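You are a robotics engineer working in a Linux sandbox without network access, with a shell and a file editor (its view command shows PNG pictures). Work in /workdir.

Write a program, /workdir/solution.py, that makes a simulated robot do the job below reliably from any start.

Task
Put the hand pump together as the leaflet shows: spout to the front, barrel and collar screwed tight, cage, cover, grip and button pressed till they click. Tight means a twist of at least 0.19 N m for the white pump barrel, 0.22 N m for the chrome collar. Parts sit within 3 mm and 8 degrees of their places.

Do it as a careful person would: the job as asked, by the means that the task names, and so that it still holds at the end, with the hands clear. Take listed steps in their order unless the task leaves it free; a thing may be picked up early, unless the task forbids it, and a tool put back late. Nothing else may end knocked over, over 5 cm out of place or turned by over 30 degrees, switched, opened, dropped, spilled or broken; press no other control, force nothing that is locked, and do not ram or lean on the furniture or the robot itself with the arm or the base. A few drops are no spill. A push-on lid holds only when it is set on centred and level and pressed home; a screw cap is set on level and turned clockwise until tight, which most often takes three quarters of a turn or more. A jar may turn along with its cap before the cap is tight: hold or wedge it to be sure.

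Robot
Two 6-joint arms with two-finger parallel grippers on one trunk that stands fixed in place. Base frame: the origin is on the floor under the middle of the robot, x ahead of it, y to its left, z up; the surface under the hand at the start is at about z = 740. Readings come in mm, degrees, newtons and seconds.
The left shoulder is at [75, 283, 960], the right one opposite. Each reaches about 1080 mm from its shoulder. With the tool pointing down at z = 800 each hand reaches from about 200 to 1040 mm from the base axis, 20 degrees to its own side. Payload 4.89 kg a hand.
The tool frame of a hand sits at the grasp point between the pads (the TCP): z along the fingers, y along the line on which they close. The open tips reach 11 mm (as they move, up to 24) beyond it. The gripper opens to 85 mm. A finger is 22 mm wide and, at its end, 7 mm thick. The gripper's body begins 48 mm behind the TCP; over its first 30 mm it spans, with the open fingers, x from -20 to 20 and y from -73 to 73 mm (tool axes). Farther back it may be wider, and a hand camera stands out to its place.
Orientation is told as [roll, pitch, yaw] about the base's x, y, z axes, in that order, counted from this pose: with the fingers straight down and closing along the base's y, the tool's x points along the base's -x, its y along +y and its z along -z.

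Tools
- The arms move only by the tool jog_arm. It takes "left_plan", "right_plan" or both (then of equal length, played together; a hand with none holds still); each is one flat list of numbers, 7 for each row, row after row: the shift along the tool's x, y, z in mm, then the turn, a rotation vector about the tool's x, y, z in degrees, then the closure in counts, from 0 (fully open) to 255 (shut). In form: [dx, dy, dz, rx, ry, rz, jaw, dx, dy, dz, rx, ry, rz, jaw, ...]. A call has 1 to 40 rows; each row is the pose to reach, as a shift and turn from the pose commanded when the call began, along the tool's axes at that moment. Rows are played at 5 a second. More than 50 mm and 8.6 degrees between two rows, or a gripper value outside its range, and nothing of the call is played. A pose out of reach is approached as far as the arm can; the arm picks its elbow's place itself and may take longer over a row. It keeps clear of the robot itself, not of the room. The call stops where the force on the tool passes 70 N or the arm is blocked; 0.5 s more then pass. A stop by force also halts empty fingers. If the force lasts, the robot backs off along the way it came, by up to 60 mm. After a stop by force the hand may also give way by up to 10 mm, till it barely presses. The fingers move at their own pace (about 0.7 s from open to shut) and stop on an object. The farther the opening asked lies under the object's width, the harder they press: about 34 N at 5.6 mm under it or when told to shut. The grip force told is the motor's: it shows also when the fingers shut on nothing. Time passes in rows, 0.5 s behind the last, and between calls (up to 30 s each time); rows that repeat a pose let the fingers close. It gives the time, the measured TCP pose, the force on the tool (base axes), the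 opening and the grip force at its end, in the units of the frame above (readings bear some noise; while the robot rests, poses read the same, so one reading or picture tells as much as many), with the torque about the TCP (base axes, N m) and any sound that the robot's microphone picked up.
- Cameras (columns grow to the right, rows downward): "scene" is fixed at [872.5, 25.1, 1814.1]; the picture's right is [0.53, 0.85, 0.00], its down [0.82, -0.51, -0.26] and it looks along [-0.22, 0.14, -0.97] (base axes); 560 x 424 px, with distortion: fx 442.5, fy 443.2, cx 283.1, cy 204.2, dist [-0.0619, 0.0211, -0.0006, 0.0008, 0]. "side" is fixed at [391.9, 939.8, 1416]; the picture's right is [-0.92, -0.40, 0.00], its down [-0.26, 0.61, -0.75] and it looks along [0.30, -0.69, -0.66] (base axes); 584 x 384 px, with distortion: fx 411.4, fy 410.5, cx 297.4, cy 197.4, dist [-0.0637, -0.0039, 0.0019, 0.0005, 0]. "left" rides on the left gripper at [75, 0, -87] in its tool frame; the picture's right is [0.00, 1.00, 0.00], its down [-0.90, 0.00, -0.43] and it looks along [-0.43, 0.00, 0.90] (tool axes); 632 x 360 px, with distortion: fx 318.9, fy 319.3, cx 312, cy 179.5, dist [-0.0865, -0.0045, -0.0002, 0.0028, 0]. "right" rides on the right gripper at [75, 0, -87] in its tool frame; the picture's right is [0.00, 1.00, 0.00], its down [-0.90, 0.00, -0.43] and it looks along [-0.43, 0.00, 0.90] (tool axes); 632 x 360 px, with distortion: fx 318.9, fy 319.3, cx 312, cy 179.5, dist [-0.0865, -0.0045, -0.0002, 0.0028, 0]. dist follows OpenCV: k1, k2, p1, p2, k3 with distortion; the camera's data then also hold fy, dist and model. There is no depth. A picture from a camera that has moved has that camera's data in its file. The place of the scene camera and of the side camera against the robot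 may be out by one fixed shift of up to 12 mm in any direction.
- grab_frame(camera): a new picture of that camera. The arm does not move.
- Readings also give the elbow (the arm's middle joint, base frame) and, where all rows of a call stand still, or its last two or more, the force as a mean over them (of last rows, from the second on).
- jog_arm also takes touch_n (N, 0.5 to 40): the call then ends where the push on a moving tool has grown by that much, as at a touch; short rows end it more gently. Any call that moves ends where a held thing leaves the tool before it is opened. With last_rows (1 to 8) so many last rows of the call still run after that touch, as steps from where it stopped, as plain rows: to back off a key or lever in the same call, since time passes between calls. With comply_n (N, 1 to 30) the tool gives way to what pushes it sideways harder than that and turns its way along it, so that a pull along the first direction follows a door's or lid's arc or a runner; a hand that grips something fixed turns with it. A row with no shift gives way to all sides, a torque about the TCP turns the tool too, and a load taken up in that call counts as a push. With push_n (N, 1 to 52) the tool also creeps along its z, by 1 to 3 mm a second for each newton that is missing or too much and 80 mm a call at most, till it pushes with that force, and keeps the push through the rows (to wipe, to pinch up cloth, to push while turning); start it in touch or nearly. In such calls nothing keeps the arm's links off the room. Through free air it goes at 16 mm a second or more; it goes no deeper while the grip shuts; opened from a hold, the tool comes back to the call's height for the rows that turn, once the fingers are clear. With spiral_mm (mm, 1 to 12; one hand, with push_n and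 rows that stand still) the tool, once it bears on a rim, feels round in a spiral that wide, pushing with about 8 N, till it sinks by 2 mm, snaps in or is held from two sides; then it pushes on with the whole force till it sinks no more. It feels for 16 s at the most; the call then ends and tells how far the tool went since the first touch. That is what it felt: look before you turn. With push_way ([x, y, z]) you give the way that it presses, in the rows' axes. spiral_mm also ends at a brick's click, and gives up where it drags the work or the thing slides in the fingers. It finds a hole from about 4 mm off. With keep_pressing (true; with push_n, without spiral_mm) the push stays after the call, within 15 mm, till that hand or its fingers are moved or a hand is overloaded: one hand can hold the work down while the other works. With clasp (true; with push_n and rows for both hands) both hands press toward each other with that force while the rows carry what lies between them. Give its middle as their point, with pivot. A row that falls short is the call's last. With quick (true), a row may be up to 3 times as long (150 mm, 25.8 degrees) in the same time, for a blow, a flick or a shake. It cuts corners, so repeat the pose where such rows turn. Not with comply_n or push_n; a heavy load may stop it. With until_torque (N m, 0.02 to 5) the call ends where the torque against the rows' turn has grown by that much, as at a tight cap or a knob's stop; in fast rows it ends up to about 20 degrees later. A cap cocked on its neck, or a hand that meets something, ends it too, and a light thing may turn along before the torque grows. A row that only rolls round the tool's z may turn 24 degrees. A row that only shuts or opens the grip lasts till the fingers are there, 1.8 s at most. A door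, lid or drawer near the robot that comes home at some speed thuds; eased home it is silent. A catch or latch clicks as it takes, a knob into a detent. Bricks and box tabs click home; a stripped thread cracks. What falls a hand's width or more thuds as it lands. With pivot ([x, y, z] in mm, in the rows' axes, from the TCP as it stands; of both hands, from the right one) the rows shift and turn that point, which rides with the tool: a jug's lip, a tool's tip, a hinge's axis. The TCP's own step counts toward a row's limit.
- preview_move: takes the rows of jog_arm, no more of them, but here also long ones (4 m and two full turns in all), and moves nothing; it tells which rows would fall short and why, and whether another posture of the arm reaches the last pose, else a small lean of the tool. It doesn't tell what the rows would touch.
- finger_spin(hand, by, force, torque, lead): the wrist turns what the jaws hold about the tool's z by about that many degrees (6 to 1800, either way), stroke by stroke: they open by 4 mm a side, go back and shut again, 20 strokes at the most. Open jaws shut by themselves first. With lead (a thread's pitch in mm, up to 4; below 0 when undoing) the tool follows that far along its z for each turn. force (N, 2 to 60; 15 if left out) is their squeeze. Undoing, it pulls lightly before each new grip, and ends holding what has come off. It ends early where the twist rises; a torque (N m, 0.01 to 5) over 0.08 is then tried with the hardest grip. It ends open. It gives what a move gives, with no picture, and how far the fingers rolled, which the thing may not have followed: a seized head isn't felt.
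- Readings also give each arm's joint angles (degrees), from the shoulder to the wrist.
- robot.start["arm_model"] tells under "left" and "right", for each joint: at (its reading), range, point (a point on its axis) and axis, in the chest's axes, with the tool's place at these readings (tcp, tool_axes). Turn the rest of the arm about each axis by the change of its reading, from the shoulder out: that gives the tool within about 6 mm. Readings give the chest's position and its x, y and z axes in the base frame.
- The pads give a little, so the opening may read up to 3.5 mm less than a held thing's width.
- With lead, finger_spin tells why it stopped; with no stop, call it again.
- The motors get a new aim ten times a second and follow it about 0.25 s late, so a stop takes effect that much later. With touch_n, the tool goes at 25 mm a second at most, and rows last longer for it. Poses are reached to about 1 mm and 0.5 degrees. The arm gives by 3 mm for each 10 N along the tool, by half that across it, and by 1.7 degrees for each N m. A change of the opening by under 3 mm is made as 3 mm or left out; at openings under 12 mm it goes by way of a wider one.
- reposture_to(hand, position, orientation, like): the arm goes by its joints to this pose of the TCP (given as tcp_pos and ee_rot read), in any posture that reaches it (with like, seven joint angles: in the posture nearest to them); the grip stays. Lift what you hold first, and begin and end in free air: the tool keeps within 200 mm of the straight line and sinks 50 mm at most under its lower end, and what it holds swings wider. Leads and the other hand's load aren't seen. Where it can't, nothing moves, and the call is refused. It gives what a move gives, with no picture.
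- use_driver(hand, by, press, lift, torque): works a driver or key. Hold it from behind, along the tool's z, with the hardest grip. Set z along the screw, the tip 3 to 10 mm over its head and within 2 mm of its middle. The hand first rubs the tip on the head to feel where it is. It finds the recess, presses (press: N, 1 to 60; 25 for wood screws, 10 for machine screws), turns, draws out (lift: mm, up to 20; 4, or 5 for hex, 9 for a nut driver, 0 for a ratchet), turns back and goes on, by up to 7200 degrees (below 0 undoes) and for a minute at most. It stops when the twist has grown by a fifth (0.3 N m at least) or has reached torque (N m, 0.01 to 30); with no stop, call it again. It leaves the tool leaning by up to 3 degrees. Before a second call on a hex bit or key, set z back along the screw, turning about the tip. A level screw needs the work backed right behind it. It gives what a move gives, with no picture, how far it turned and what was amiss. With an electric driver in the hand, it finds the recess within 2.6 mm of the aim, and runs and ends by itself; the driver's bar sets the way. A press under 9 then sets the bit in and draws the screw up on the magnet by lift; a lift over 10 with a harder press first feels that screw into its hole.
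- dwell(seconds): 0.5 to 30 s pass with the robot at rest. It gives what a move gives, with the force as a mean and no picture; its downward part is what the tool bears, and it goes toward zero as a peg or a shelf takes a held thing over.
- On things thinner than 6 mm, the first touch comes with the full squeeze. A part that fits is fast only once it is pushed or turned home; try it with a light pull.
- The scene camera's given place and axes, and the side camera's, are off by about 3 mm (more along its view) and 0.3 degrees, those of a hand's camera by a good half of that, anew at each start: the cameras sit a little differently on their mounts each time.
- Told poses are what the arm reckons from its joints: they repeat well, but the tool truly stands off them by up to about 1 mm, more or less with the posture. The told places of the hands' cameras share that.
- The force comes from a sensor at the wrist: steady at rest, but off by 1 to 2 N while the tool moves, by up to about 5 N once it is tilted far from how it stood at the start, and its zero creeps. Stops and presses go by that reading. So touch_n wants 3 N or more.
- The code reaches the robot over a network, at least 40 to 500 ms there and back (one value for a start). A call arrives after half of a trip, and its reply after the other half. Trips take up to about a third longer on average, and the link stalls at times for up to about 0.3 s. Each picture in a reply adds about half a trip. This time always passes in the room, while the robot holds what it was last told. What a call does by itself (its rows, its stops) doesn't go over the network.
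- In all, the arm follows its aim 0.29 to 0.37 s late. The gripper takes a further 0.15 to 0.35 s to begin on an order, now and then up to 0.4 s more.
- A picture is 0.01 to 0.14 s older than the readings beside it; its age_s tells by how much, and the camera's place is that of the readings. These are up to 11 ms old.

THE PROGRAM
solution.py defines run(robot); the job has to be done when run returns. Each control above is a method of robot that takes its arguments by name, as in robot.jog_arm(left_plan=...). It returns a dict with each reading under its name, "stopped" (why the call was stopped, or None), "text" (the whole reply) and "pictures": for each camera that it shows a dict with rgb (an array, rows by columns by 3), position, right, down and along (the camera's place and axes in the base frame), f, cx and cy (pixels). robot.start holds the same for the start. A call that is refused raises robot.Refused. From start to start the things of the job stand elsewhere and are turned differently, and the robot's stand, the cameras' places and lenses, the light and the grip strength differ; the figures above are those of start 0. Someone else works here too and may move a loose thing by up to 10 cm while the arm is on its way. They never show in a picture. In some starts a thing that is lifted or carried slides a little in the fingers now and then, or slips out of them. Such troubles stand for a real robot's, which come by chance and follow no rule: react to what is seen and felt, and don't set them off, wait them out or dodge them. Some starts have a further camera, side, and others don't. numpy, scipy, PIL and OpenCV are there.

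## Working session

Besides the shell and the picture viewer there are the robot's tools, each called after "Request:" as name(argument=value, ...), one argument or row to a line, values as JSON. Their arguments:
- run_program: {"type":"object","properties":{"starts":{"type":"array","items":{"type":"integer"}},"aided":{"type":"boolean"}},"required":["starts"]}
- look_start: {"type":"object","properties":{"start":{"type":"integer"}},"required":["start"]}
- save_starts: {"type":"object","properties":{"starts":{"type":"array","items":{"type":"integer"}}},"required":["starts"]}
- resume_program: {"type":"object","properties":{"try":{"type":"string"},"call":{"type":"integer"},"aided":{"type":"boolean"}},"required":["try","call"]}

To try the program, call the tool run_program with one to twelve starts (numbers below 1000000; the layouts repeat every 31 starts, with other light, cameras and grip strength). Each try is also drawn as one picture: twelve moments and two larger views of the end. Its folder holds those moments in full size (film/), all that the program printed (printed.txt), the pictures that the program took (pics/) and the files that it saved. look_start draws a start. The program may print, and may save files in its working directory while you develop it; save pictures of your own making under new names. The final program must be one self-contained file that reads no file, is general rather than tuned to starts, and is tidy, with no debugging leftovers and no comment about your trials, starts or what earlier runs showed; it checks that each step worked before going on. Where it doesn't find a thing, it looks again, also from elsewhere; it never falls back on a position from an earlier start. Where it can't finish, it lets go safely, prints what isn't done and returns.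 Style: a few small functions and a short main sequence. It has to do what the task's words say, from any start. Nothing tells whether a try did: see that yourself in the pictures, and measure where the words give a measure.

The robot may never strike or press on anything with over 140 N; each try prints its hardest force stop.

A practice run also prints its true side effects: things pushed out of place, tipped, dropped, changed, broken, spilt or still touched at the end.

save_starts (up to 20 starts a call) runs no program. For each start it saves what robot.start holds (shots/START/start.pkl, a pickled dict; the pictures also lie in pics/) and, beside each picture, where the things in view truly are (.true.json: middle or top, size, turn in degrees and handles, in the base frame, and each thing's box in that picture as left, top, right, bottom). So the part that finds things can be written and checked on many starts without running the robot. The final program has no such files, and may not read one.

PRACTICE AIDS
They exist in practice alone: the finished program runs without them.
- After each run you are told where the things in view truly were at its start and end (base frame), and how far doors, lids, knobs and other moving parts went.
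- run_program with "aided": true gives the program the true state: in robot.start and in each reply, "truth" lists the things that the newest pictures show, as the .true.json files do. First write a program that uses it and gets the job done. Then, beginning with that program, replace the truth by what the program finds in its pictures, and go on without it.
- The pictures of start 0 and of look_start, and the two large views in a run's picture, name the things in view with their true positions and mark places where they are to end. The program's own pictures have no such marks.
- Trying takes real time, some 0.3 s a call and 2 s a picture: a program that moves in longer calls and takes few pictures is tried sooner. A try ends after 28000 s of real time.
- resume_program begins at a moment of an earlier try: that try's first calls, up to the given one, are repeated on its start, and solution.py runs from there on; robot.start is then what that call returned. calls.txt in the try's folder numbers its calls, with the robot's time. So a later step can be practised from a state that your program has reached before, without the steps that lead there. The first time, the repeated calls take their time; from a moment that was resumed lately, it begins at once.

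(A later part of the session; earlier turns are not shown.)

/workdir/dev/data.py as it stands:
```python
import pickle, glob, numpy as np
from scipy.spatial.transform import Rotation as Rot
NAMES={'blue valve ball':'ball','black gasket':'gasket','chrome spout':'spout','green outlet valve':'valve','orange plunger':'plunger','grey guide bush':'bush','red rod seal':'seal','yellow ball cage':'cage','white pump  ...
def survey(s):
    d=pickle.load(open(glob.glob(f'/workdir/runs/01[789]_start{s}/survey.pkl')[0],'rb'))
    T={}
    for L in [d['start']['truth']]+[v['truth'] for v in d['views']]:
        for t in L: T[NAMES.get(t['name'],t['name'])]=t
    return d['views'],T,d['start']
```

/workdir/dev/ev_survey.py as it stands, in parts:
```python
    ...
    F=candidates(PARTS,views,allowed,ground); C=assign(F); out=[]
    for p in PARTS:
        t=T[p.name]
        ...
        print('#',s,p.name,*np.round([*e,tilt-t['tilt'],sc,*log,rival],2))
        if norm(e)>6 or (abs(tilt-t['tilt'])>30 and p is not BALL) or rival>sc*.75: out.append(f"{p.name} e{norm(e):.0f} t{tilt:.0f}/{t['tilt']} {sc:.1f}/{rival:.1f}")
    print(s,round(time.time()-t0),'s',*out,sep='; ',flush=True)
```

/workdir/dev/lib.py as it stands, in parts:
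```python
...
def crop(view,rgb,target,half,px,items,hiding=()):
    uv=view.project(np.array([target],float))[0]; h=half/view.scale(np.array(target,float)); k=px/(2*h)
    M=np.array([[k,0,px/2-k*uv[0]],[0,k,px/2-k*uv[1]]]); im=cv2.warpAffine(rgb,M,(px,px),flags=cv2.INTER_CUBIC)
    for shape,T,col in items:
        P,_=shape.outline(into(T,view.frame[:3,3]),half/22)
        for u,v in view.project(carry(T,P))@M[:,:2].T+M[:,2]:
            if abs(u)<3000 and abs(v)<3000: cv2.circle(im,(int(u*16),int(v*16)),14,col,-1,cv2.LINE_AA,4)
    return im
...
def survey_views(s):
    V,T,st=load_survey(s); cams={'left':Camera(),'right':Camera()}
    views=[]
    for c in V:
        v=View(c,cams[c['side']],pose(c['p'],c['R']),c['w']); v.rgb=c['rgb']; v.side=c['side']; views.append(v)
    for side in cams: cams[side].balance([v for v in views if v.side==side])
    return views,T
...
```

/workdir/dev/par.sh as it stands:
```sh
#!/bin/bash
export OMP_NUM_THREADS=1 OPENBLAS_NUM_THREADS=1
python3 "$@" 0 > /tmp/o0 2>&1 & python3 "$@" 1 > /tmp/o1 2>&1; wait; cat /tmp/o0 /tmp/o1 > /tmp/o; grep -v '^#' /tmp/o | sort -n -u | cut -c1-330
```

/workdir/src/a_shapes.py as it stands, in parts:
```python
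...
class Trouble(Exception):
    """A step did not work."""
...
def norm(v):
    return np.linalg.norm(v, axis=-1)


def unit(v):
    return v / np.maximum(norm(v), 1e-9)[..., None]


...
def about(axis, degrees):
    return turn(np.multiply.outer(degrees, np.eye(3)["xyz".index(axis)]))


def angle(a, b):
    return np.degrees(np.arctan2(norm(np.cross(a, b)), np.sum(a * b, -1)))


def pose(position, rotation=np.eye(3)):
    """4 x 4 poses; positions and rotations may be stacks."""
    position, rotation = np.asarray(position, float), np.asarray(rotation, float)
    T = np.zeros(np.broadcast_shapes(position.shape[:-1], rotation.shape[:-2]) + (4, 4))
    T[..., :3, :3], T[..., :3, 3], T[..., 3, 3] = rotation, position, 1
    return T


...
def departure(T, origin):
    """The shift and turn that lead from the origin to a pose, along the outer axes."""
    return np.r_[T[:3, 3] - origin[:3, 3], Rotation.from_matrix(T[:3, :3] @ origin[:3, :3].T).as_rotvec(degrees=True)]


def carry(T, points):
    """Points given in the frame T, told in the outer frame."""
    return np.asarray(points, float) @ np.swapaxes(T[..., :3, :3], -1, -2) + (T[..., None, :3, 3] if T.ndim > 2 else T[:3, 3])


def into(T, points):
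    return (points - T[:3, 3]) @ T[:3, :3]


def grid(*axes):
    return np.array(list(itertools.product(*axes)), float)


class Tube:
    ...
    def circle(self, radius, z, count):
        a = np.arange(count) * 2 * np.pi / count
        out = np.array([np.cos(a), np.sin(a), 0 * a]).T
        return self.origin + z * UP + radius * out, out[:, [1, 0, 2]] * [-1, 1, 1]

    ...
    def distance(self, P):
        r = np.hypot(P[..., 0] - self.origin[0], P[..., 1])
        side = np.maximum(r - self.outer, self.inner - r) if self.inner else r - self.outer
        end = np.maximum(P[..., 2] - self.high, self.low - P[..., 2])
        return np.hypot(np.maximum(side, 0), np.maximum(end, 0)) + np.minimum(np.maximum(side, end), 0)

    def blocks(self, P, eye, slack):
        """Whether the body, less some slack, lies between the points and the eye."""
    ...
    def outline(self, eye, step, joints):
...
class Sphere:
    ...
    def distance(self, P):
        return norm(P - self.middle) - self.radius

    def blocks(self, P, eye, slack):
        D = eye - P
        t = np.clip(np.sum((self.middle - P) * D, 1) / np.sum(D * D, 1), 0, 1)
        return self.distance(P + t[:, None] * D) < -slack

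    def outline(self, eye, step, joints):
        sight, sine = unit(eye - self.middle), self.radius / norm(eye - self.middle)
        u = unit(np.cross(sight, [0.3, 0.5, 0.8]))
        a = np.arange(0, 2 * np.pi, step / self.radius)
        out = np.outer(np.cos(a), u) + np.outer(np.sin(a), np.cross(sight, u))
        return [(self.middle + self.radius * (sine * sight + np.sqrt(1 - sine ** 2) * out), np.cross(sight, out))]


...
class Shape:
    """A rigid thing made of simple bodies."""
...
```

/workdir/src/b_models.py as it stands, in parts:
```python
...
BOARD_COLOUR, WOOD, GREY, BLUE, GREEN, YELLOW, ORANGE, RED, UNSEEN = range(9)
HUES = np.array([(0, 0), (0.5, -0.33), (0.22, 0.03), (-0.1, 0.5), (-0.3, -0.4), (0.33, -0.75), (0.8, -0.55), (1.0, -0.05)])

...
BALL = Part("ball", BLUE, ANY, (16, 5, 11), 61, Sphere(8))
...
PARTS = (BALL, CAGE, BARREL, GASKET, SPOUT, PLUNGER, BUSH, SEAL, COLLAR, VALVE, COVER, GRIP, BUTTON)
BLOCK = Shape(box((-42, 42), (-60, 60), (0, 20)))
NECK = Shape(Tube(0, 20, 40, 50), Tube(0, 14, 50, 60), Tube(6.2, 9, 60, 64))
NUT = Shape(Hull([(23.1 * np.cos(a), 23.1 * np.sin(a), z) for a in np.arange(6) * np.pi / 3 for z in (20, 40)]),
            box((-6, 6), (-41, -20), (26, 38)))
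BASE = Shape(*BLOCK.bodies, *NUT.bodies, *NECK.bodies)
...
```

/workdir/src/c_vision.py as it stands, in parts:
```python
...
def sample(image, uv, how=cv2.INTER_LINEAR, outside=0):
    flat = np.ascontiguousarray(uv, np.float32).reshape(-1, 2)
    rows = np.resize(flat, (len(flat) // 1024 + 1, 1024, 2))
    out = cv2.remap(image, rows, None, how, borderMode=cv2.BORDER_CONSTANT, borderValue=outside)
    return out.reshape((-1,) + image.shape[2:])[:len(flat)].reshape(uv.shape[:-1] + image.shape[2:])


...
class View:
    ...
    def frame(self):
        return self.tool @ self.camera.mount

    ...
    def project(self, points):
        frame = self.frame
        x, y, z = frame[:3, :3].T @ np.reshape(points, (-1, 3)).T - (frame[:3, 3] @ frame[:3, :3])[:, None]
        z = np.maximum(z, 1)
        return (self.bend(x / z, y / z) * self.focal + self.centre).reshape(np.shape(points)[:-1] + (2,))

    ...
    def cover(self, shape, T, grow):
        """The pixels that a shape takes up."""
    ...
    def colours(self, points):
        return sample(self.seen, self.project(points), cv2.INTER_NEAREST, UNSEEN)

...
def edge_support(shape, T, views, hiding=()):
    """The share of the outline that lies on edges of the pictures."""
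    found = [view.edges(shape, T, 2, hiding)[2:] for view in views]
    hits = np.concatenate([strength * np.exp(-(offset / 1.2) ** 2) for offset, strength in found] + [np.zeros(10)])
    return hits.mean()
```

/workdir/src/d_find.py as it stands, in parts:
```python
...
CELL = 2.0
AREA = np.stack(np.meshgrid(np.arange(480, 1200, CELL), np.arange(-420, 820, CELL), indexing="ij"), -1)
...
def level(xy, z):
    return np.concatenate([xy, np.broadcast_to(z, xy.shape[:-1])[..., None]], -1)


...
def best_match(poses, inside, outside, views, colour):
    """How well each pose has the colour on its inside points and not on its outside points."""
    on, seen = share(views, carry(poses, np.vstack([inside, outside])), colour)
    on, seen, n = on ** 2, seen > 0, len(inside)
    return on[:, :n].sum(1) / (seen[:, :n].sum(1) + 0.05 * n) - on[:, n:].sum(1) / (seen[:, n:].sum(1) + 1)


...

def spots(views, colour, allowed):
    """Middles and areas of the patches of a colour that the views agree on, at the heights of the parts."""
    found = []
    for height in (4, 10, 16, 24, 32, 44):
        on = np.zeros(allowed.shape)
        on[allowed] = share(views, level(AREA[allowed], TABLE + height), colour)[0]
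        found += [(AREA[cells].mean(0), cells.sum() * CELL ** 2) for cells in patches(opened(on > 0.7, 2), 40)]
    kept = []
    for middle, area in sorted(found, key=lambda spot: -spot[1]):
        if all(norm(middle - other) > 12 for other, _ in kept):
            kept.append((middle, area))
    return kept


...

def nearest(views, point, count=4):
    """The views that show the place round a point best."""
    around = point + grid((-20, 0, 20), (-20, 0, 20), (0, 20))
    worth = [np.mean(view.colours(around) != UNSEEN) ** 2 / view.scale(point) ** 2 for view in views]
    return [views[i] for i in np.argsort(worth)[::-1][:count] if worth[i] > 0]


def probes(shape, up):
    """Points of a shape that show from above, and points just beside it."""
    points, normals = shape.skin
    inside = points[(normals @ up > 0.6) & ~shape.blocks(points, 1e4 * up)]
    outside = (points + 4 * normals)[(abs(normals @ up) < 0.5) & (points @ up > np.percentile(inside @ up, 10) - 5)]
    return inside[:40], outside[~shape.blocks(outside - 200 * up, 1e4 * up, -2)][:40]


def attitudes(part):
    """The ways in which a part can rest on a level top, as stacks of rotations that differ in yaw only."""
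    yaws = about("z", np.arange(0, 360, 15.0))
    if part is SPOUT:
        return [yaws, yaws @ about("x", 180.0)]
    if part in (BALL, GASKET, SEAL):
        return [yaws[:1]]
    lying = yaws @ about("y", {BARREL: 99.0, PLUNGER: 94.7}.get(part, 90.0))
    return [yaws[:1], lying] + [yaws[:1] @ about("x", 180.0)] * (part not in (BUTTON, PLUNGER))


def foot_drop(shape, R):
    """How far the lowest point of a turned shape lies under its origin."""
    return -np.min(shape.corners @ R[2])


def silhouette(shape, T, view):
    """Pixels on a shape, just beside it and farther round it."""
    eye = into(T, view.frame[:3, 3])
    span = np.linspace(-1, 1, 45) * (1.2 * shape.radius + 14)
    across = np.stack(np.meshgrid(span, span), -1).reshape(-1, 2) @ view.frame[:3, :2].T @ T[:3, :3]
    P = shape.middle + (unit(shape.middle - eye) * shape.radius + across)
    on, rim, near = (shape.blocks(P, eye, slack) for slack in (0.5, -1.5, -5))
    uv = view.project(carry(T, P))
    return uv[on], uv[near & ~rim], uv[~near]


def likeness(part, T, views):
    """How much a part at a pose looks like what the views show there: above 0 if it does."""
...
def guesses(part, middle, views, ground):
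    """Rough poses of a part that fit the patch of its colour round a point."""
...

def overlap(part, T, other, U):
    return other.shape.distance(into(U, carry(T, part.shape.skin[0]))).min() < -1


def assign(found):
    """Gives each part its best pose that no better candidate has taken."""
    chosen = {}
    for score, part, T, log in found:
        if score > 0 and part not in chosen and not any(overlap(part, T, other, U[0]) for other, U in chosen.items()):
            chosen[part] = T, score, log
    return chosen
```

```bash
cd /workdir; cat >> dev/lib.py <<'E'
def room_views(s):
    views,T=survey_views(s); r=pickle.load(open(f'/workdir/dev/rooms/room{s}.pkl','rb'))
    for v in views: v.camera.mount=r['mounts'][v.side]; v.seen[v.cover(LEAFLET,r['leaf'],4)]=UNSEEN; v.seen[v.cover(BASE,r['base'],2)]=UNSEEN
    allowed=np.all(abs(into(r['table'],level(AREA,TABLE))[...,:2])<r['half']+2,-1)
    for o,h in r['others']: allowed&=AREA[...,1]<o[1,3]-h[1]-3
    ground=lambda xy: TABLE+8*(BOARD.distance(into(r['board'],level(xy,TABLE+4)))<0)
    return views,T,allowed,ground,r
E
mkdir -p dev/rooms; cp /tmp/room*.pkl dev/rooms/; cat > /tmp/t.py <<'E'
import sys; sys.path[:0]=['/workdir/dev']
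from lib import *
rows=[]
for s,p in ((2,GASKET),(2,BARREL),(7,GASKET),(21,SPOUT),(17,BARREL),(5,COVER)):
    views,T,allowed,ground,r=room_views(s); c=np.array(T[p.name]['centre'])
    sp=[(m.round(),a) for m,a in spots(views,p.colour,allowed) if norm(m-c[:2])<60]; print(s,p.name,c,sp)
    near=nearest(views,c); U=pose(c-p.shape.middle)
    ins,out=probes(p.coloured,UP); print(len(ins),len(out),best_match(U[None],ins,out,near,p.colour))
    G=[g for m,a in sp for g in guesses(p,m,near,ground)]
    F=[fit(p.shape,g,near,(4,4,3,8,8,10),(5,3,2,2)) for g in G+[U]]
    for f in F: print('  ',carry(f,p.shape.middle).round(),angle(f[:3,2],UP).round(),round(likeness(p,f,near),2),np.round(LOG,2))
    k=np.argmax([likeness(p,f,near) for f in F])
    rows.append(np.hstack([crop(v,v.rgb,c,p.shape.radius*1.4+5,220,[(p.shape,F[k],(255,0,0))]) for v in near]))
Image.fromarray(np.vstack(rows)).save('/tmp/a.png')
E
python3 /tmp/t.py
```

```text
2 gasket [ 951. -156.  746.] [(array([ 933., -157.]), np.float64(280.0)), (array([ 936., -173.]), np.float64(72.0)), (array([ 942., -137.]), np.float64(40.0)), (array([ 927., -106.]), np.float64(40.0))]
40 40 [0.33]
   [ 950. -158.  747.] 7.0 0.41 [ 0.69  0.54  0.02 -1.25]
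2 barrel [656. 183. 785.] [(array([659., 185.]), np.float64(2844.0))]
40 40 [0.15]
   [653. 199. 767.] 100.0 -0.3 [ 0.21  0.66  0.26 -0.11]
   [653. 172. 773.] 99.0 -0.22 [ 0.22  0.69  0.25 -0.08]
   [658. 182. 786.] 0.0 0.77 [ 0.66  0.96  0.03 -0.02]
7 gasket [890.   7. 742.] [(array([868.,  14.]), np.float64(40.0))]
40 40 [0.38]
   [889.   5. 740.] 0.0 0.45 [ 0.79  0.47  0.   -1.18]
21 spout [675. 559. 758.] [(array([675., 560.]), np.float64(2532.0)), (array([696., 561.]), np.float64(1548.0)), (array([720., 564.]), np.float64(608.0)), (array([719., 545.]), np.float64(560.0)), (array([618., 571.]), np.float64(232.0)), (array([646., 589.]), np.float64(172.0)), (array([624., 558.]), np.float64(48.0))]
40 40 [0.08]
   [667. 543. 758.] 1.0 -0.48 [0.18 0.32 0.17 0.11]
   [675. 558. 757.] 2.0 0.26 [0.5  0.57 0.01 0.11]
   [675. 552. 756.] 178.0 -0.06 [0.3  0.51 0.06 0.13]
   [714. 545. 757.] 0.0 -0.37 [0.2  0.33 0.1  0.2 ]
   [678. 554. 757.] 0.0 -0.25 [0.28 0.45 0.18 0.14]
   [678. 553. 757.] 179.0 -0.1 [0.28 0.5  0.09 0.13]
   [713. 539. 759.] 2.0 -0.48 [0.17 0.29 0.13 0.23]
   [719. 553. 759.] 5.0 -0.33 [0.21 0.34 0.08 0.2 ]
   [719. 545. 758.] 179.0 -0.51 [0.15 0.27 0.13 0.12]
   [643. 586. 759.] 1.0 -0.41 [0.15 0.35 0.12 0.06]
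   [670. 572. 757.] 1.0 -0.54 [0.15 0.26 0.15 0.15]
   [641. 583. 757.] 2.0 -0.47 [0.15 0.33 0.15 0.08]
   [675. 559. 758.] 2.0 -0.25 [0.26 0.44 0.14 0.12]
17 barrel [652. 292. 767.] [(array([652., 292.]), np.float64(3804.0))]
40 40 [-0.24]
   [640. 287. 768.] 99.0 -0.09 [0.19 0.77 0.25 0.3 ]
   [664. 292. 767.] 101.0 0.01 [0.26 0.8  0.25 0.31]
   [652. 292. 767.] 0.0 -0.35 [0.21 0.63 0.39 0.27]
5 cover [722. -46. 759.] [(array([723., -44.]), np.float64(304.0))]
40 40 [0.48]
   [721. -45. 759.] 6.0 0.12 [0.42 0.5  0.   0.14]
   [724. -47. 759.] 97.0 -0.13 [0.28 0.42 0.03 0.12]
   [721. -47. 759.] 89.0 -0.1 [0.27 0.45 0.03 0.08]
   [722. -46. 758.] 178.0 -0.01 [0.3  0.49 0.   0.05]
   [721. -45. 759.] 6.0 0.14 [0.45 0.49 0.   0.15]
```

View /tmp/a.png

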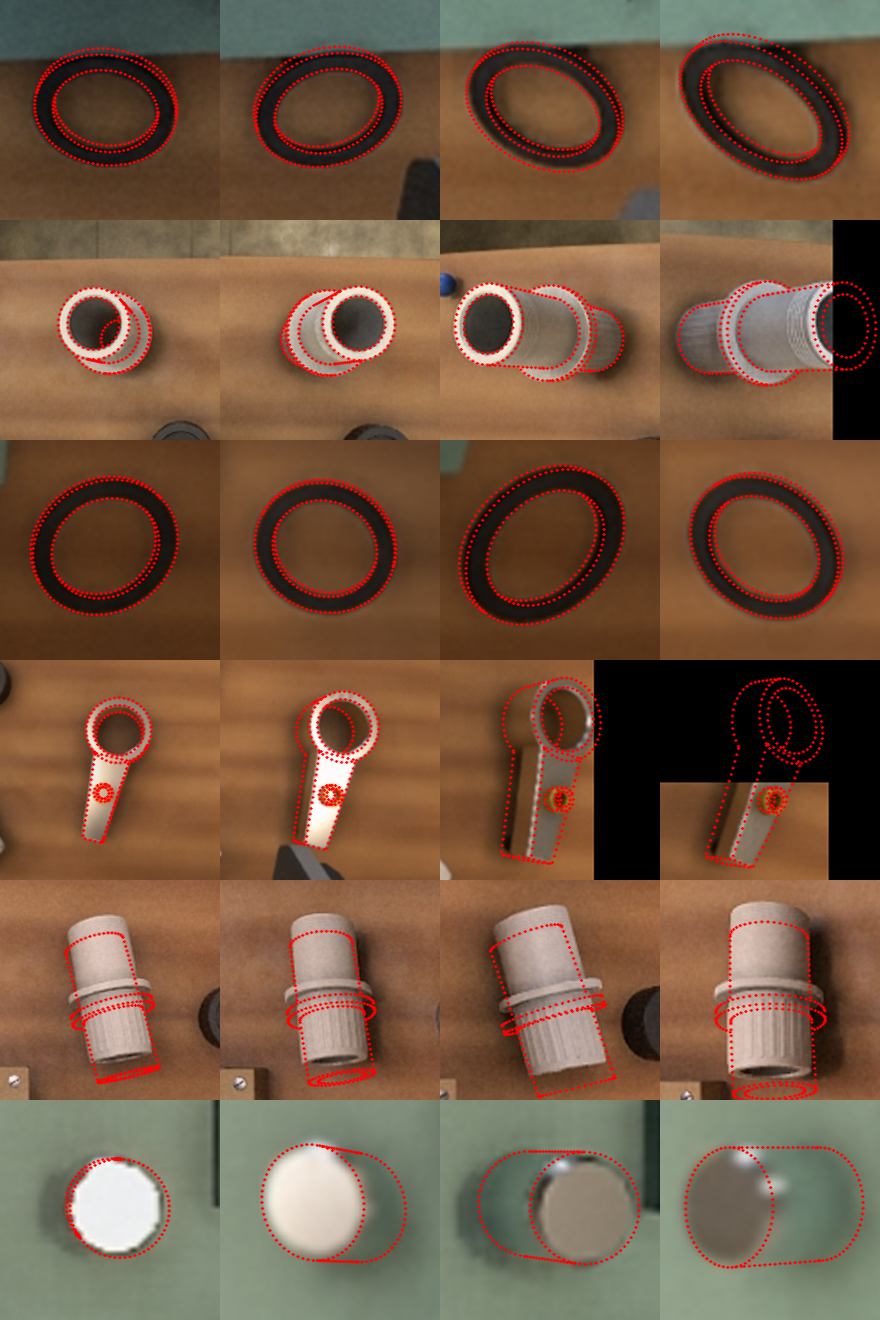

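```bash
cd /workdir; cat > /tmp/t.py <<'E'
import sys; sys.path[:0]=['/workdir/dev']
from lib import *
for s in range(int(sys.argv[1]),31,2):
    views,T,allowed,ground,r=room_views(s); c=np.array(T['gasket']['centre'])
    near=nearest(views,c); U=fit(GASKET.shape,pose(c-GASKET.shape.middle),near,(4,4,3,8,8,10),(5,3,2,2))
    a=np.arange(40)*.157; o=[]
    for v in near[:2]:
        ring=lambda r,z: v.project(carry(U,np.c_[r*np.cos(a),r*np.sin(a),0*a+z]))
        bh=cv2.morphologyEx(v.light,cv2.MORPH_BLACKHAT,np.ones((15,15)))
        o.append(np.r_[np.median(sample(v.hue,ring(24.3,4)),0)-v.camera.tint,np.median(sample(v.hue,ring(38,0)),0)-v.camera.tint,np.exp(np.median(sample(v.light,ring(24.3,4)))),np.percentile(sample(bh,ring(24.3,4)),10),np.percentile(bh[v.seen<=WOOD],[99])])
    print(s,*o)
E
dev/par.sh /tmp/t.py | head -20
```

```text
0 [ 0.26  0.04  0.49 -0.26 44.51  0.66  1.05] [ 0.25  0.04  0.45 -0.19 62.01  0.6   0.78]
1 [ 0.32 -0.02  0.55 -0.41 26.85  0.81  0.99] [ 0.34 -0.03  0.56 -0.41 29.65  0.79  0.96]
2 [ 0.27  0.03  0.54 -0.4  22.71  0.78  1.1 ] [ 0.28  0.02  0.55 -0.37 30.7   0.67  1.05]
3 [ 0.24  0.04  0.5  -0.33 46.36  0.62  0.65] [ 0.24  0.04  0.49 -0.31 51.33  0.63  0.78]
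4 [ 0.24  0.05  0.   -0.01 29.12  0.82  0.95] [ 0.23  0.05 -0.   -0.   35.39  0.84  0.94]
5 [ 0.29  0.01  0.52 -0.36 44.41  0.72  0.61] [ 0.28  0.01  0.51 -0.36 34.87  0.67  0.74]
6 [ 0.25  0.05  0.46 -0.27 33.05  0.62  0.77] [ 0.26  0.06  0.51 -0.32 42.85  0.69  0.8 ]
7 [ 0.32 -0.02  0.55 -0.41 22.23  0.74  1.21] [ 0.32  0.    0.53 -0.36 30.09  0.68  0.86]
8 [ 0.25  0.03  0.45 -0.31 65.2   0.61  0.88] [ 0.24  0.04  0.44 -0.26 68.04  0.55  0.67]
9 [ 0.35 -0.03  0.56 -0.43 27.2   0.76  1.08] [ 0.32 -0.05  0.51 -0.34 33.24  0.13  1.31]
10 [ 0.3  -0.01  0.55 -0.37 35.39  0.68  1.08] [ 0.35 -0.04  0.56 -0.4  28.18  0.78  0.84]
11 [ 0.31 -0.04  0.54 -0.38 23.4   0.8   1.09] [ 0.32 -0.03  0.55 -0.37 23.44  0.83  1.37]
12 [ 0.26  0.04  0.01 -0.04 19.02  0.8   1.18] [ 0.25  0.05  0.   -0.02 27.87  0.71  1.21]
13 [ 0.34 -0.03  0.56 -0.41 32.53  0.73  0.89] [ 0.34 -0.04  0.55 -0.38 30.89  0.71  1.33]
14 [ 0.27  0.03  0.03 -0.04 34.62  0.51  1.13] [ 0.26  0.05  0.   -0.01 33.84  0.44  1.15]
15 [ 0.26  0.05  0.5  -0.29 44.44  0.67  0.9 ] [ 0.25  0.07  0.47 -0.23 59.81  0.65  0.8 ]
16 [ 0.29  0.01  0.54 -0.38 37.45  0.75  1.04] [ 0.32 -0.02  0.54 -0.35 31.85  0.79  0.88]
17 [ 0.26  0.05  0.5  -0.27 54.73  0.64  0.99] [ 0.25  0.06  0.49 -0.23 51.7   0.68  0.72]
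18 [ 0.27  0.03  0.53 -0.34 24.56  0.73  1.13] [ 0.27  0.03  0.53 -0.36 27.17  0.77  1.08]
19 [ 0.25  0.02  0.46 -0.24 69.07  0.61  0.59] [ 0.26  0.02  0.47 -0.3  55.59  0.64  0.85]
```

```bash
cd /workdir/src; python3 - <<'E'
s=open('d_find.py').read()
i=s.index('def spots(');j=s.index('def nearest(')
s=s[:i]+'''class Slices:
    """Level cuts through the room over the allowed cells of the map, coloured by what the views agree on."""

    def __init__(self, views, allowed):
        x, y, long, wide = cv2.boundingRect(cv2.dilate(allowed.astype(np.uint8), np.ones((21, 21))))
        self.area, self.allowed = AREA[y:y + wide, x:x + long], allowed[y:y + wide, x:x + long]
        self.labels = functools.cache(lambda z: np.array([view.colours(level(self.area, TABLE + z)) for view in views]))
        self.share = functools.cache(self.share)

    def share(self, colour, z):
        labels = self.labels(z)
        return ((np.sum(labels == colour, 0) + 0.03) / (np.sum(labels != UNSEEN, 0) + 0.1)).astype(np.float32) ** 2

    def matches(self, shape, rotations, colour, lifts, count):
        """The poses at which the widest cut through a shape fits the colour best."""
        span = CELL * np.arange(-(shape.radius // CELL) - 4, shape.radius // CELL + 5)
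        cells, first = grid(span, span), rotations[0]
        middle = foot_drop(shape, first) + first[2] @ shape.middle

        def cut(R, z):
            return shape.distance(level(cells, z - middle) @ R + shape.middle).reshape(len(span), -1)

        z = max(np.arange(2 * middle - 1, 0, -2), key=lambda z: np.sum(cut(first, z) < 0))
        options = []
        for R in rotations:
            inside, beside = cut(R, z) < 0, abs(cut(R, z) - 4) < 2
            kernel = (inside / inside.sum() - beside / beside.sum()).astype(np.float32)
            for lift in lifts:
                scores = cv2.filter2D(self.share(colour, 4 * round((z + lift) / 4)), -1, kernel) * self.allowed
                for _ in range(count):
                    _, score, _, (j, i) = cv2.minMaxLoc(scores)
                    options.append((score, level(self.area[i, j], TABLE + lift + middle), R))
                    cv2.circle(scores, (j, i), 12, 0, -1)
        kept = []
        for score, place, R in sorted(options, key=lambda option: -option[0]):
            if score > 0.12 and all(norm(place - other) > 20 or np.trace(R.T @ turned) < 1 for other, turned in kept):
                kept.append((place, R))
        return [pose(place - R @ shape.middle, R) for place, R in kept[:count]]


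def find_base(views, allowed):
    found = []
    for start in Slices(views, allowed).matches(Shape(NUT.bodies[0]), [np.eye(3)], GREY, [20], 6):
        near = nearest(views, start[:3, 3])
        for yaw in (-5, 0, 5):
            T = fit(BASE, pose(level(start[:2, 3], TABLE), about("z", yaw)), near, (10, 10, 0.01, 0.01, 0.01, 10), (6, 4, 3, 2))
            found.append((edge_support(BLOCK, T, near) + edge_support(NECK, T, near), T))
    score, T = max(found, key=lambda candidate: candidate[0], default=(0, None))
    if score < 0.6:
        raise Trouble("the pump's base is not in sight")
    return T


'''+s[j:]
i=s.index('def probes(');j=s.index('def attitudes(')
s=s[:i]+s[j:]
s=s.replace('''about("z", np.arange(0, 360, 15.0))''','''about("z", np.arange(0, 360, 10.0 if part.shape.radius > 40 else 22.5))''')
i=s.index('def silhouette(');j=s.index('def overlap(')
s=s[:i]+'''def surroundings(shape, T, view):
    """Points that show just beside a shape, and farther round it."""
    eye = into(T, view.frame[:3, 3])
    span = np.linspace(-1, 1, 45) * (1.2 * shape.radius + 14)
    across = np.stack(np.meshgrid(span, span), -1).reshape(-1, 2) @ view.frame[:3, :2].T @ T[:3, :3]
    P = shape.middle + unit(shape.middle - eye) * shape.radius + across
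    rim, near = shape.blocks(P, eye, -1.5), shape.blocks(P, eye, -5)
    return carry(T, P[near & ~rim]), carry(T, P[~near])


def likeness(part, T, views):
    """How much a part at a pose looks like what the views show there: above 0 if it does."""
    points, normals = part.coloured.skin
    points = points[normals @ T[2, :3] > 0.5]
    on, beside, shades = [], [], []
    for view in views:
        top = carry(T, points[~part.shape.blocks(points, into(T, view.frame[:3, 3]))])
        near, far = surroundings(part.coloured, T, view)
        for tally, labels in ((on, view.colours(top)), (beside, view.colours(near))):
            tally.append(labels[labels != UNSEEN] == part.colour)
        top, far = top[view.colours(top) == part.colour], far[view.colours(far) <= WOOD]
        if len(top) > 3 and len(far) > 3:
            ground = sample(view.light, view.project(far)) + 0.27 * (view.colours(far) == WOOD)
            shades.append(np.median(sample(view.light, view.project(top))) - np.median(ground))
    on, beside = (np.concatenate(tally + [np.zeros(5)]).mean() for tally in (on, beside))
    shade = np.median(shades) if shades else np.mean(part.shade)
    LOG[:] = edge_support(part.shape, T, views), on, beside, shade
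    return LOG[0] + on - beside - max(part.shade[0] - shade, shade - part.shade[1], 0) - 0.8


LOG = [0, 0, 0, 0]


def candidates(parts, views, allowed, count):
    """Poses at which the views may show the parts, with the weight of the evidence, best first."""
    slices, found = Slices(views, allowed), []
    for part in parts:
        for rotations in attitudes(part):
            for T in slices.matches(part.coloured, rotations, part.colour, (0, 8, 16), count):
                near = nearest(views, carry(T, part.shape.middle))
                T = fit(part.shape, T, near, (4, 4, 3, 8, 8, 10), (5, 3, 2, 2))
                length = len(part.shape.outline(into(T, near[0].frame[:3, 3]), 1.0)[0])
                like = likeness(part, T, near)
                found.append((like * length ** 0.25, part, T, [like] + LOG))
    return sorted(found, key=lambda candidate: -candidate[0])


'''+s[j:]
open('d_find.py','w').write(s)
s=open('b_models.py').read()
s=s.replace("(0.22, 0.03)","(0.24, 0.02)")
open('b_models.py','w').write(s)
s=open('../dev/ev_survey.py').read()
i=s.index('    t0=');j=s.index('    for p in PARTS')
s=s[:i]+'''    t0=time.time(); views,T,allowed,ground,r=room_views(s)
    F=candidates(PARTS,views,allowed,3); C=assign(F); out=[]
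'''+s[j:]
s=s.replace("or (abs(tilt-t['tilt'])>30 and p is not BALL) or rival>sc*.75","or (abs(min(tilt,180-tilt)-min(t['tilt'],180-t['tilt']))>30 and p is not BALL) or rival>sc*.85").replace("sep='; '","sep=' | '")
open('../dev/ev_survey.py','w').write(s)
E
OMP_NUM_THREADS=1 python3 -m cProfile -s cumtime ../dev/ev_survey.py 0 2 | head -36 | cut -c1-200
```

```text
# 2 ball 0.67 -1.4 -0.07 0.0 2.07 0.77 0.74 0.84 0.0 -0.64 0.0
# 2 cage 0.38 -1.04 1.85 1.82 3.28 0.91 0.75 0.96 0.0 0.18 0.0
# 2 barrel 1.51 -1.03 0.94 0.43 3.76 0.76 0.64 0.95 0.03 0.2 0.02
# 2 gasket -0.8 -1.78 -0.04 -2.23 1.9 0.41 0.66 0.56 0.01 -1.24 0.0
# 2 spout 1.21 -1.54 0.44 0.84 3.34 0.62 0.56 0.9 0.05 0.08 1.09
# 2 plunger 0.56 -1.87 0.36 0.3 3.54 0.8 0.64 0.99 0.02 -0.33 0.05
# 2 bush 1.53 -1.37 -0.42 0.7 3.04 0.76 0.63 0.93 0.0 -0.08 1.83
# 2 seal 0.56 -1.63 0.86 4.46 2.88 0.76 0.7 0.86 0.0 -0.84 0.0
# 2 collar 1.51 -1.05 0.06 3.48 3.07 0.72 0.6 0.95 0.03 0.18 0.02
# 2 valve -0.77 -1.52 2.33 5.29 2.25 0.73 0.68 0.86 0.0 -0.13 0.0
# 2 cover 0.06 -0.94 1.37 0.89 1.86 0.52 0.44 0.88 0.0 0.06 1.17
# 2 grip 0.57 -1.63 3.44 1.68 3.66 0.81 0.69 0.93 0.01 -0.82 0.0
# 2 button -0.38 -2.59 2.21 4.61 2.24 0.61 0.48 0.93 0.0 -0.09 1.83
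2 | 13 | s
         2386094 function calls (2370980 primitive calls) in 13.172 seconds

   Ordered by: cumulative time

   ncalls  tottime  percall  cumtime  percall filename:lineno(function)
    390/1    0.017    0.000   13.173   13.173 {built-in method builtins.exec}
        1    0.001    0.001   13.173   13.173 ev_survey.py:1(<module>)
        1    0.003    0.003   10.997   10.997 <string>:636(candidates)
       30    0.121    0.004    7.115    0.237 <string>:540(matches)
      825    5.560    0.007    5.560    0.007 {filter2D}
       78    0.016    0.000    2.136    0.027 <string>:409(fit)
     1530    0.240    0.000    1.967    0.001 <string>:359(edges)
     1224    0.020    0.000    1.909    0.002 <string>:401(edge_equations)
        1    0.004    0.004    1.592    1.592 lib.py:24(room_views)
       78    0.028    0.000    1.577    0.020 <string>:613(likeness)
        1    0.000    0.000    1.552    1.552 lib.py:16(survey_views)
       20    0.625    0.031    1.435    0.072 <string>:317(label)
     2626    0.013    0.000    1.343    0.001 <string>:194(blocks)
    46019    0.043    0.000    1.256    0.000 <string>:21(norm)
     1608    0.035    0.000    1.240    0.001 <string>:197(outline)
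    74744    1.232    0.000    1.232    0.000 {method 'reduce' of 'numpy.ufunc' objects}
     5174    0.499    0.000    1.230    0.000 <string>:95(blocks)
```

```bash
cd /workdir; time dev/par.sh dev/ev_survey.py
```

```text
0 | 12 | s | cover e3 t87/89 1.2/1.3
1 | 12 | s
2 | 12 | s
3 | 12 | s | plunger e7 t1/0 2.3/0.1
4 | 12 | s | barrel MISSING [] | button e8 t5/25 2.0/2.1
5 | 12 | s | barrel MISSING [] | cover e2 t7/0 1.0/1.3
6 | 12 | s | barrel MISSING []
7 | 12 | s | valve e8 t177/0 2.2/0.0
8 | 11 | s | cover MISSING []
9 | 11 | s | cover e1 t91/89 1.4/1.3
10 | 11 | s | barrel MISSING []
11 | 11 | s | barrel MISSING [] | plunger e6 t2/0 2.3/0.0
12 | 12 | s | button e2 t6/0 2.4/2.2
13 | 12 | s
14 | 13 | s | barrel MISSING [] | plunger e9 t2/0 1.0/0.0 | cover e6 t5/21 2.1/1.6
15 | 12 | s | barrel MISSING []
16 | 12 | s | valve e7 t5/0 2.5/0.0 | button e4 t5/0 2.1/1.9
17 | 12 | s | barrel MISSING []
18 | 12 | s
19 | 12 | s
20 | 10 | s | bush e2 t177/27 1.7/1.5
21 | 11 | s | barrel MISSING [] | plunger e8 t3/0 0.8/0.0
23 | 9 | s | button e6 t4/28 1.9/2.1
25 | 9 | s | barrel MISSING [] | cover e7 t3/0 1.5/1.0 | button e2 t7/0 1.9/1.7
27 | 12 | s | barrel MISSING [] | bush e6 t3/22 1.5/1.5
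29 | 12 | s | cover e2 t2/0 1.9/1.7 | button e5 t9/28 1.5/1.9
real	2m53.007s
user	5m1.871s
sys	0m3.358s
```

```bash
cd /workdir/src; tail -5 /tmp/o0; python3 - <<'E'
s=open('d_find.py').read()
i=s.index('    def matches(');j=s.index('            kernel = ')
s=s[:i]+'''    def matches(self, shape, rotations, colour, lifts, count):
        """The poses at which the footprint of a shape fits the colour best, at the height where it is widest."""
        span = CELL * np.arange(-(shape.radius // CELL) - 4, shape.radius // CELL + 5)
        middle = foot_drop(shape, rotations[0]) + rotations[0, 2] @ shape.middle
        heights = np.arange(2 * middle - 1, 0, -3)
        cuts = shape.distance((grid(heights, span, span)[:, [1, 2, 0]] - middle * UP) @ rotations[0] + shape.middle)
        cuts = cuts.reshape(len(heights), len(span), -1).astype(np.float32)
        footprint, centre, options = cuts.min(0), (len(span) // 2,) * 2, []
        z = heights[np.argmax(np.sum(cuts[:, abs(footprint) < 1] < 1.5, 1))]
        for R in rotations:
            yaw = departure(pose(UP, R), pose(UP, rotations[0]))[5]
            turned = cv2.warpAffine(footprint, cv2.getRotationMatrix2D(centre, yaw, 1), footprint.shape, borderValue=9)
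            inside, beside = turned < 0, abs(turned - 4) < 2
'''+s[j:]
s=s.replace("[np.eye(3)], GREY","np.eye(3)[None], GREY").replace("np.trace(R.T @ turned) < 1 for other, turned in kept","np.trace(R.T @ held) < 1 for other, held in kept")
open('d_find.py','w').write(s)
E
python3 ../dev/ev_survey.py 0 4 8 22 2>&1| grep -v "# [0-9]* \(ball\|cage\|seal\|valve\|grip\|collar\)"
```

```text
Traceback (most recent call last):
  File "/workdir/dev/ev_survey.py", line 5, in <module>
    F=candidates(PARTS,views,allowed,3); C=assign(F); out=[]
  File "<string>", line 644, in candidates
IndexError: list index out of range
# 4 barrel -0.26 -3.67 12.86 -1.71 2.05 0.42 0.37 0.89 0.05 0.26 0.44
# 4 gasket 2.45 -0.69 -1.21 0.39 3.09 0.66 0.77 0.7 0.01 -1.06 0.0
# 4 spout 3.45 0.56 -1.37 0.87 2.94 0.53 0.51 0.83 0.01 -0.34 1.28
# 4 plunger 2.81 -0.54 0.8 0.65 3.61 0.82 0.65 0.99 0.02 -0.39 0.51
# 4 bush 1.93 -0.23 -0.05 0.63 3.46 0.85 0.7 0.94 0.0 -0.16 2.11
# 4 cover 2.5 0.16 -1.15 2.0 2.19 0.61 0.51 0.9 0.0 0.1 1.42
# 4 button 3.29 -0.4 -6.81 -20.09 1.97 0.54 0.43 0.91 0.01 -0.19 2.11
4 | 10 | s | barrel e13 t97/99 2.1/0.4 | button e8 t5/25 2.0/2.1
# 8 barrel -0.42 -0.38 1.17 -0.28 4.27 0.82 0.67 0.95 0.0 0.37 0.58
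# 8 gasket -0.7 -0.68 -1.11 0.5 3.1 0.66 0.8 0.69 0.02 -1.08 0.0
# 8 spout -0.45 -0.4 -0.9 0.65 4.24 0.76 0.65 0.93 0.01 -0.07 1.23
# 8 plunger -0.67 -0.62 0.52 0.15 3.17 0.72 0.75 0.77 0.0 -0.51 0.0
# 8 bush -0.62 -0.43 -0.4 0.22 3.6 0.9 0.74 0.96 0.0 -0.17 1.96
# 8 button -0.84 -0.34 -0.36 1.49 2.36 0.64 0.52 0.92 0.0 -0.09 1.96
8 | 11 | s | cover MISSING []
# 22 barrel 1.38 -1.28 -0.2 0.17 4.45 0.9 0.76 0.97 0.03 0.14 0.0
# 22 gasket 0.91 -1.9 -1.68 0.19 3.07 0.65 0.81 0.64 0.0 -1.1 0.0
# 22 spout 0.83 -1.98 0.42 0.27 3.79 0.71 0.64 0.9 0.03 0.29 1.22
# 22 plunger -0.21 -3.52 2.31 1.15 3.03 0.69 0.58 0.99 0.08 -0.37 0.51
# 22 bush 1.02 -2.33 0.72 1.31 2.5 0.62 0.68 0.97 0.23 -0.23 1.32
# 22 button 1.2 -2.59 -0.92 2.36 2.17 0.59 0.44 0.95 0.0 -0.11 1.32
22 | 12 | s | cover MISSING []
```

```bash
cd /workdir; cat > /tmp/t.py <<'E'
import sys; sys.path[:0]=['/workdir/dev']
from lib import *
rows=[]
for s,p in ((8,COVER),(22,COVER),(4,BARREL),(21,PLUNGER),(25,COVER)):
    views,T,allowed,ground,r=room_views(s); c=np.array(T[p.name]['centre'])
    near=nearest(views,c)
    F=candidates([p],views,allowed,6)
    print(s,c,[(carry(f[2],p.shape.middle).round().tolist(),round(f[0],1)) for f in F[:6]])
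    U=min(F,key=lambda f:norm(carry(f[2],p.shape.middle)-c)); print(np.round(U[3],2))
    rows.append(np.hstack([crop(v,v.rgb,c,p.shape.radius*1.4+5,200,[(p.shape,U[2],(255,0,0))]) for v in near]))
Image.fromarray(np.vstack(rows)).save('/tmp/a.png')
E
sed -i 's/if worth\[i\] > 0\]/if worth[i] > 0] or views[:1]/' src/d_find.py; python3 /tmp/t.py | sed 's/np.float64//g'
```

```text
8 [ 713. -156.  751.] [([713.0, -158.0, 750.0], (1.5)), ([779.0, -11.0, 767.0], (1.2)), ([713.0, -157.0, 751.0], (1.2)), ([777.0, -9.0, 759.0], (1.1)), ([778.0, -10.0, 767.0], (1.1)), ([722.0, 641.0, 754.0], (1.0))]
[0.3  0.45 0.85 0.2  0.1 ]
22 [ 743. -232.  759.] [([743.0, -233.0, 759.0], (1.5)), ([827.0, -162.0, 767.0], (1.1)), ([827.0, -162.0, 766.0], (1.1)), ([829.0, -162.0, 762.0], (1.0)), ([640.0, 409.0, 755.0], (0.9)), ([743.0, -233.0, 760.0], (0.8))]
[ 0.21  0.4   0.61  0.   -0.11]
4 [764. 434. 767.] [([764.0, 430.0, 780.0], (2.1)), ([765.0, 434.0, 779.0], (1.3)), ([766.0, 408.0, 784.0], (0.3)), ([767.0, 410.0, 775.0], (-0.1)), ([764.0, 415.0, 794.0], (-0.2)), ([764.0, 418.0, 785.0], (-0.4))]
[0.25 0.31 0.87 0.13 0.23]
21 [946.  85. 789.] [([941.0, 79.0, 788.0], (0.8)), ([952.0, 116.0, 750.0], (-0.6)), ([915.0, 37.0, 749.0], (-0.7)), ([966.0, 55.0, 766.0], (-2.0)), ([883.0, 84.0, 766.0], (-2.0)), ([939.0, 136.0, 749.0], (-2.3))]
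[ 0.19  0.31  0.9   0.22 -0.41]
25 [ 705. -233.  759.] [([705.0, -237.0, 753.0], (1.5)), ([705.0, -237.0, 753.0], (1.2)), ([774.0, -158.0, 763.0], (1.1)), ([774.0, -158.0, 763.0], (1.1)), ([771.0, -155.0, 765.0], (0.9)), ([771.0, -154.0, 767.0], (0.9))]
[0.23 0.28 0.76 0.01 0.13]
```

View /tmp/a.png

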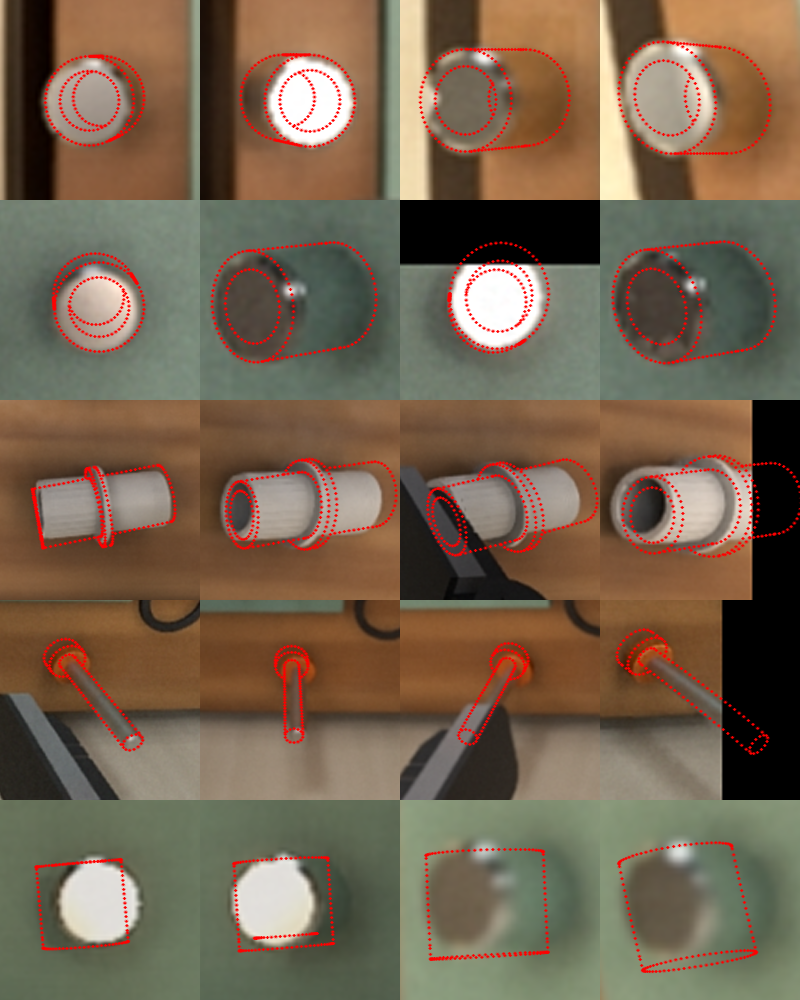

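```bash
cd /workdir
cat dev/quick.py; cat dev/survey_test.py | head -70; head -c 1500 runs/016_start0/calls.txt; ls runs/016_start0
```

```text
def ext(w): return 10.8 + np.sqrt(57.5**2 - (w/2 - 5.5)**2) - 44
def cnt(w): return float(np.clip((85.3 - w) / 0.335, 0, 255))
def brief(r, s='left'):
    extra = [l for l in r['text'].split('\n') if not l.startswith(('left_', 'right_', 'chest', 't:', 'left joints', 'right joints'))]
    print('   ', r['t'], r[s+'_tcp_pos'], r[s+'_ee_rot'], 'F', r[s+'_contact_force'], 'T', r[s+'_ft_torque'], 'w', r[s+'_grip_width'], r[s+'_grasp_force'], [e[:160] for e in extra])
B = np.array([744.3, 229.6])
def tr(robot, n, cam='left'):
    r = robot.grab_frame(camera=cam)
    for t in r['truth']:
        if n in t['name']:
            print('  truth', t['name'], t['centre'], 'yaw', t['yaw'], 'tilt', t['tilt']); return t
def pick(A, xy, tipz, w, yaw=0, clear=12):
    R = rot_of([0, 0, yaw]); z = tipz + ext(w)
    A.go([A.p[0], A.p[1], 990]); A.go([*xy, 990], R, jaw=cnt(min(85, w + clear)))
    A.go([*xy, z + 35], R); A.go([*xy, z + 35], R)
    brief(A.go([*xy, z], R, step=8, touch_n=5))
    A.jaw = cnt(w - 8); brief(A.jog([[0,0,0,0,0,0,A.jaw]]))
    A.go([*xy, 990], R)
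def put(A, xy, tipz, w, yaw=0, above=8, over=2, touch=5):
    R = rot_of([0, 0, yaw]); z = tipz + ext(w)
    A.go([*xy, max(990, z + above)], R); A.go([*xy, z + above], R); brief(A.go([*xy, z + above], R)); A.pic()
    brief(A.go([*xy, z - over], R, step=3, touch_n=touch)); print('    tip', A.p[2] - ext(w), 'expected', tipz)
def release(A, w, clear=10):
    A.jaw = cnt(w + clear); brief(A.jog([[0,0,0,0,0,0,A.jaw]])); A.go(A.p + [0, 0, 45])
def press(A, xy, top, n=30):
    R = rot_of([0, 0, 0]); A.go([*xy, top + 24 + 8], R, jaw=255); A.jog([[0,0,0,0,0,0,255]])
    brief(A.go([*xy, top + 24 - 8], R, step=2, touch_n=4)); print('    top', A.p[2] - 24)
    brief(A.go([*xy, top + 24 - 20], R, step=2, touch_n=n)); print('    top', A.p[2] - 24)
    A.go([*xy, top + 24 + 4], R)
    brief(A.go([*xy, top + 24 - 8], R, step=2, touch_n=4)); print('    top', A.p[2] - 24)
    A.go([*xy, top + 24 + 45], R)
def run(robot):
    out = []
    L, Rr = Arm(robot, 'left'), Arm(robot, 'right')
    def shot(A, cam, pitch, yaw=0):
        R = rot_of([0, pitch, yaw])
        r = A.go(np.array(cam) - R @ [75, 0, -87.], R)
        if 'reach' in r['text']: print(cam, [l for l in r['text'].split('\n') if 'reach' in l])
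        g = robot.grab_frame(camera=A.side); c = g['pictures'][A.side]
        c.update(side=A.side, p=A.p, R=A.R, w=r[A.side + '_grip_width'], truth=g.get('truth')); out.append(c)
    for cam, pitch in (((690, -100, 1080), 25.5), ((690, -260, 1080), 25.5), ((760, -260, 1060), 0), ((760, -100, 1060), 0)): shot(Rr, cam, pitch)
    Rr.go([550, -400, 1050], rot_of([0, 0, 0]))
    for cam, pitch in (((690, 560, 1080), 25.5), ((690, 400, 1080), 25.5), ((690, 240, 1080), 25.5), ((690, 80, 1080), 25.5), ((725, 80, 1127), 0), ((725, 240, 1127), 0)): shot(L, cam, pitch)
    pickle.dump(dict(views=out, start=robot.start), open('survey.pkl', 'wb'))
1 2.0 s jog_arm
2 3.9 s jog_arm
3 5.0 s jog_arm
4 6.1 s jog_arm
5 7.2 s jog_arm
6 8.4 s jog_arm
7 9.5 s jog_arm
8 10.6 s jog_arm
9 11.7 s jog_arm
10 12.8 s jog_arm
11 13.9 s jog_arm
12 15.0 s jog_arm
13 16.2 s jog_arm
14 17.3 s jog_arm
15 18.4 s jog_arm
16 19.5 s jog_arm
17 20.6 s jog_arm
18 21.7 s jog_arm
19 22.8 s jog_arm
20 23.9 s jog_arm
21 25.1 s jog_arm
22 26.2 s jog_arm
23 26.5 s grab_frame
24 28.2 s jog_arm
25 31.5 s jog_arm
26 33.4 s jog_arm
27 34.5 s jog_arm
28 37.1 s jog_arm
29 38.8 s jog_arm
30 40.7 s jog_arm
31 44.0 s jog_arm
32 45.7 s jog_arm
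33 46.8 s jog_arm
34 47.1 s grab_frame
35 49.0 s jog_arm
36 50.5 s jog_arm
37 51.8 s jog_arm
38 52.1 s grab_frame
39 53.8 s jog_arm
40 55.9 s jog_arm
41 57.6 s jog_arm
42 58.8 s jog_arm
43 61.1 s jog_arm
44 63.4 s jog_arm
45 65.3 s jog_arm
46 68.3 s jog_arm
47 70.6 s jog_arm
48 71.7 s jog_arm
49 72.0 s grab_frame
50 74.9 s jog_arm
51 75.2 s grab_frame
52 76.9 s jog_arm
53 78.0 s jog_arm
54 78.3 s grab_frame
55 80.2 s jog_arm
56 81.3 s jog_arm
57 83.3 s jog_arm
58 86.2 s jog_arm
59 87.4 s jog_arm
60 89.0 s jog_arm
61 90.3 s jog_arm
62 90.6 s grab_frame
63 92.5 s jog_arm
64 93.8 s jog_arm
65 97.6 s jog_arm
66 99.7 s jog_arm
67 101.0 s jog_arm
68 101.3 s grab_frame
69 105.6 s jog_arm
70 106.9 s jog_arm
71 109.2 s jog_arm
72 110.7 s jog_arm
73 112.0 s jog_arm
74 112.3 s grab_frame
75 113.8 s jog_arm
76 117.1 s jog_arm
77 120.4 s jog_arm
78 125.9 s jog_arm
79 126.2 s grab_frame
80 130.1 s jog_arm
81 132.4 s jog_arm
82 133.9 s jocalls.txt
film
film.png
g.pkl
pics
printed.txt
solution.py
```

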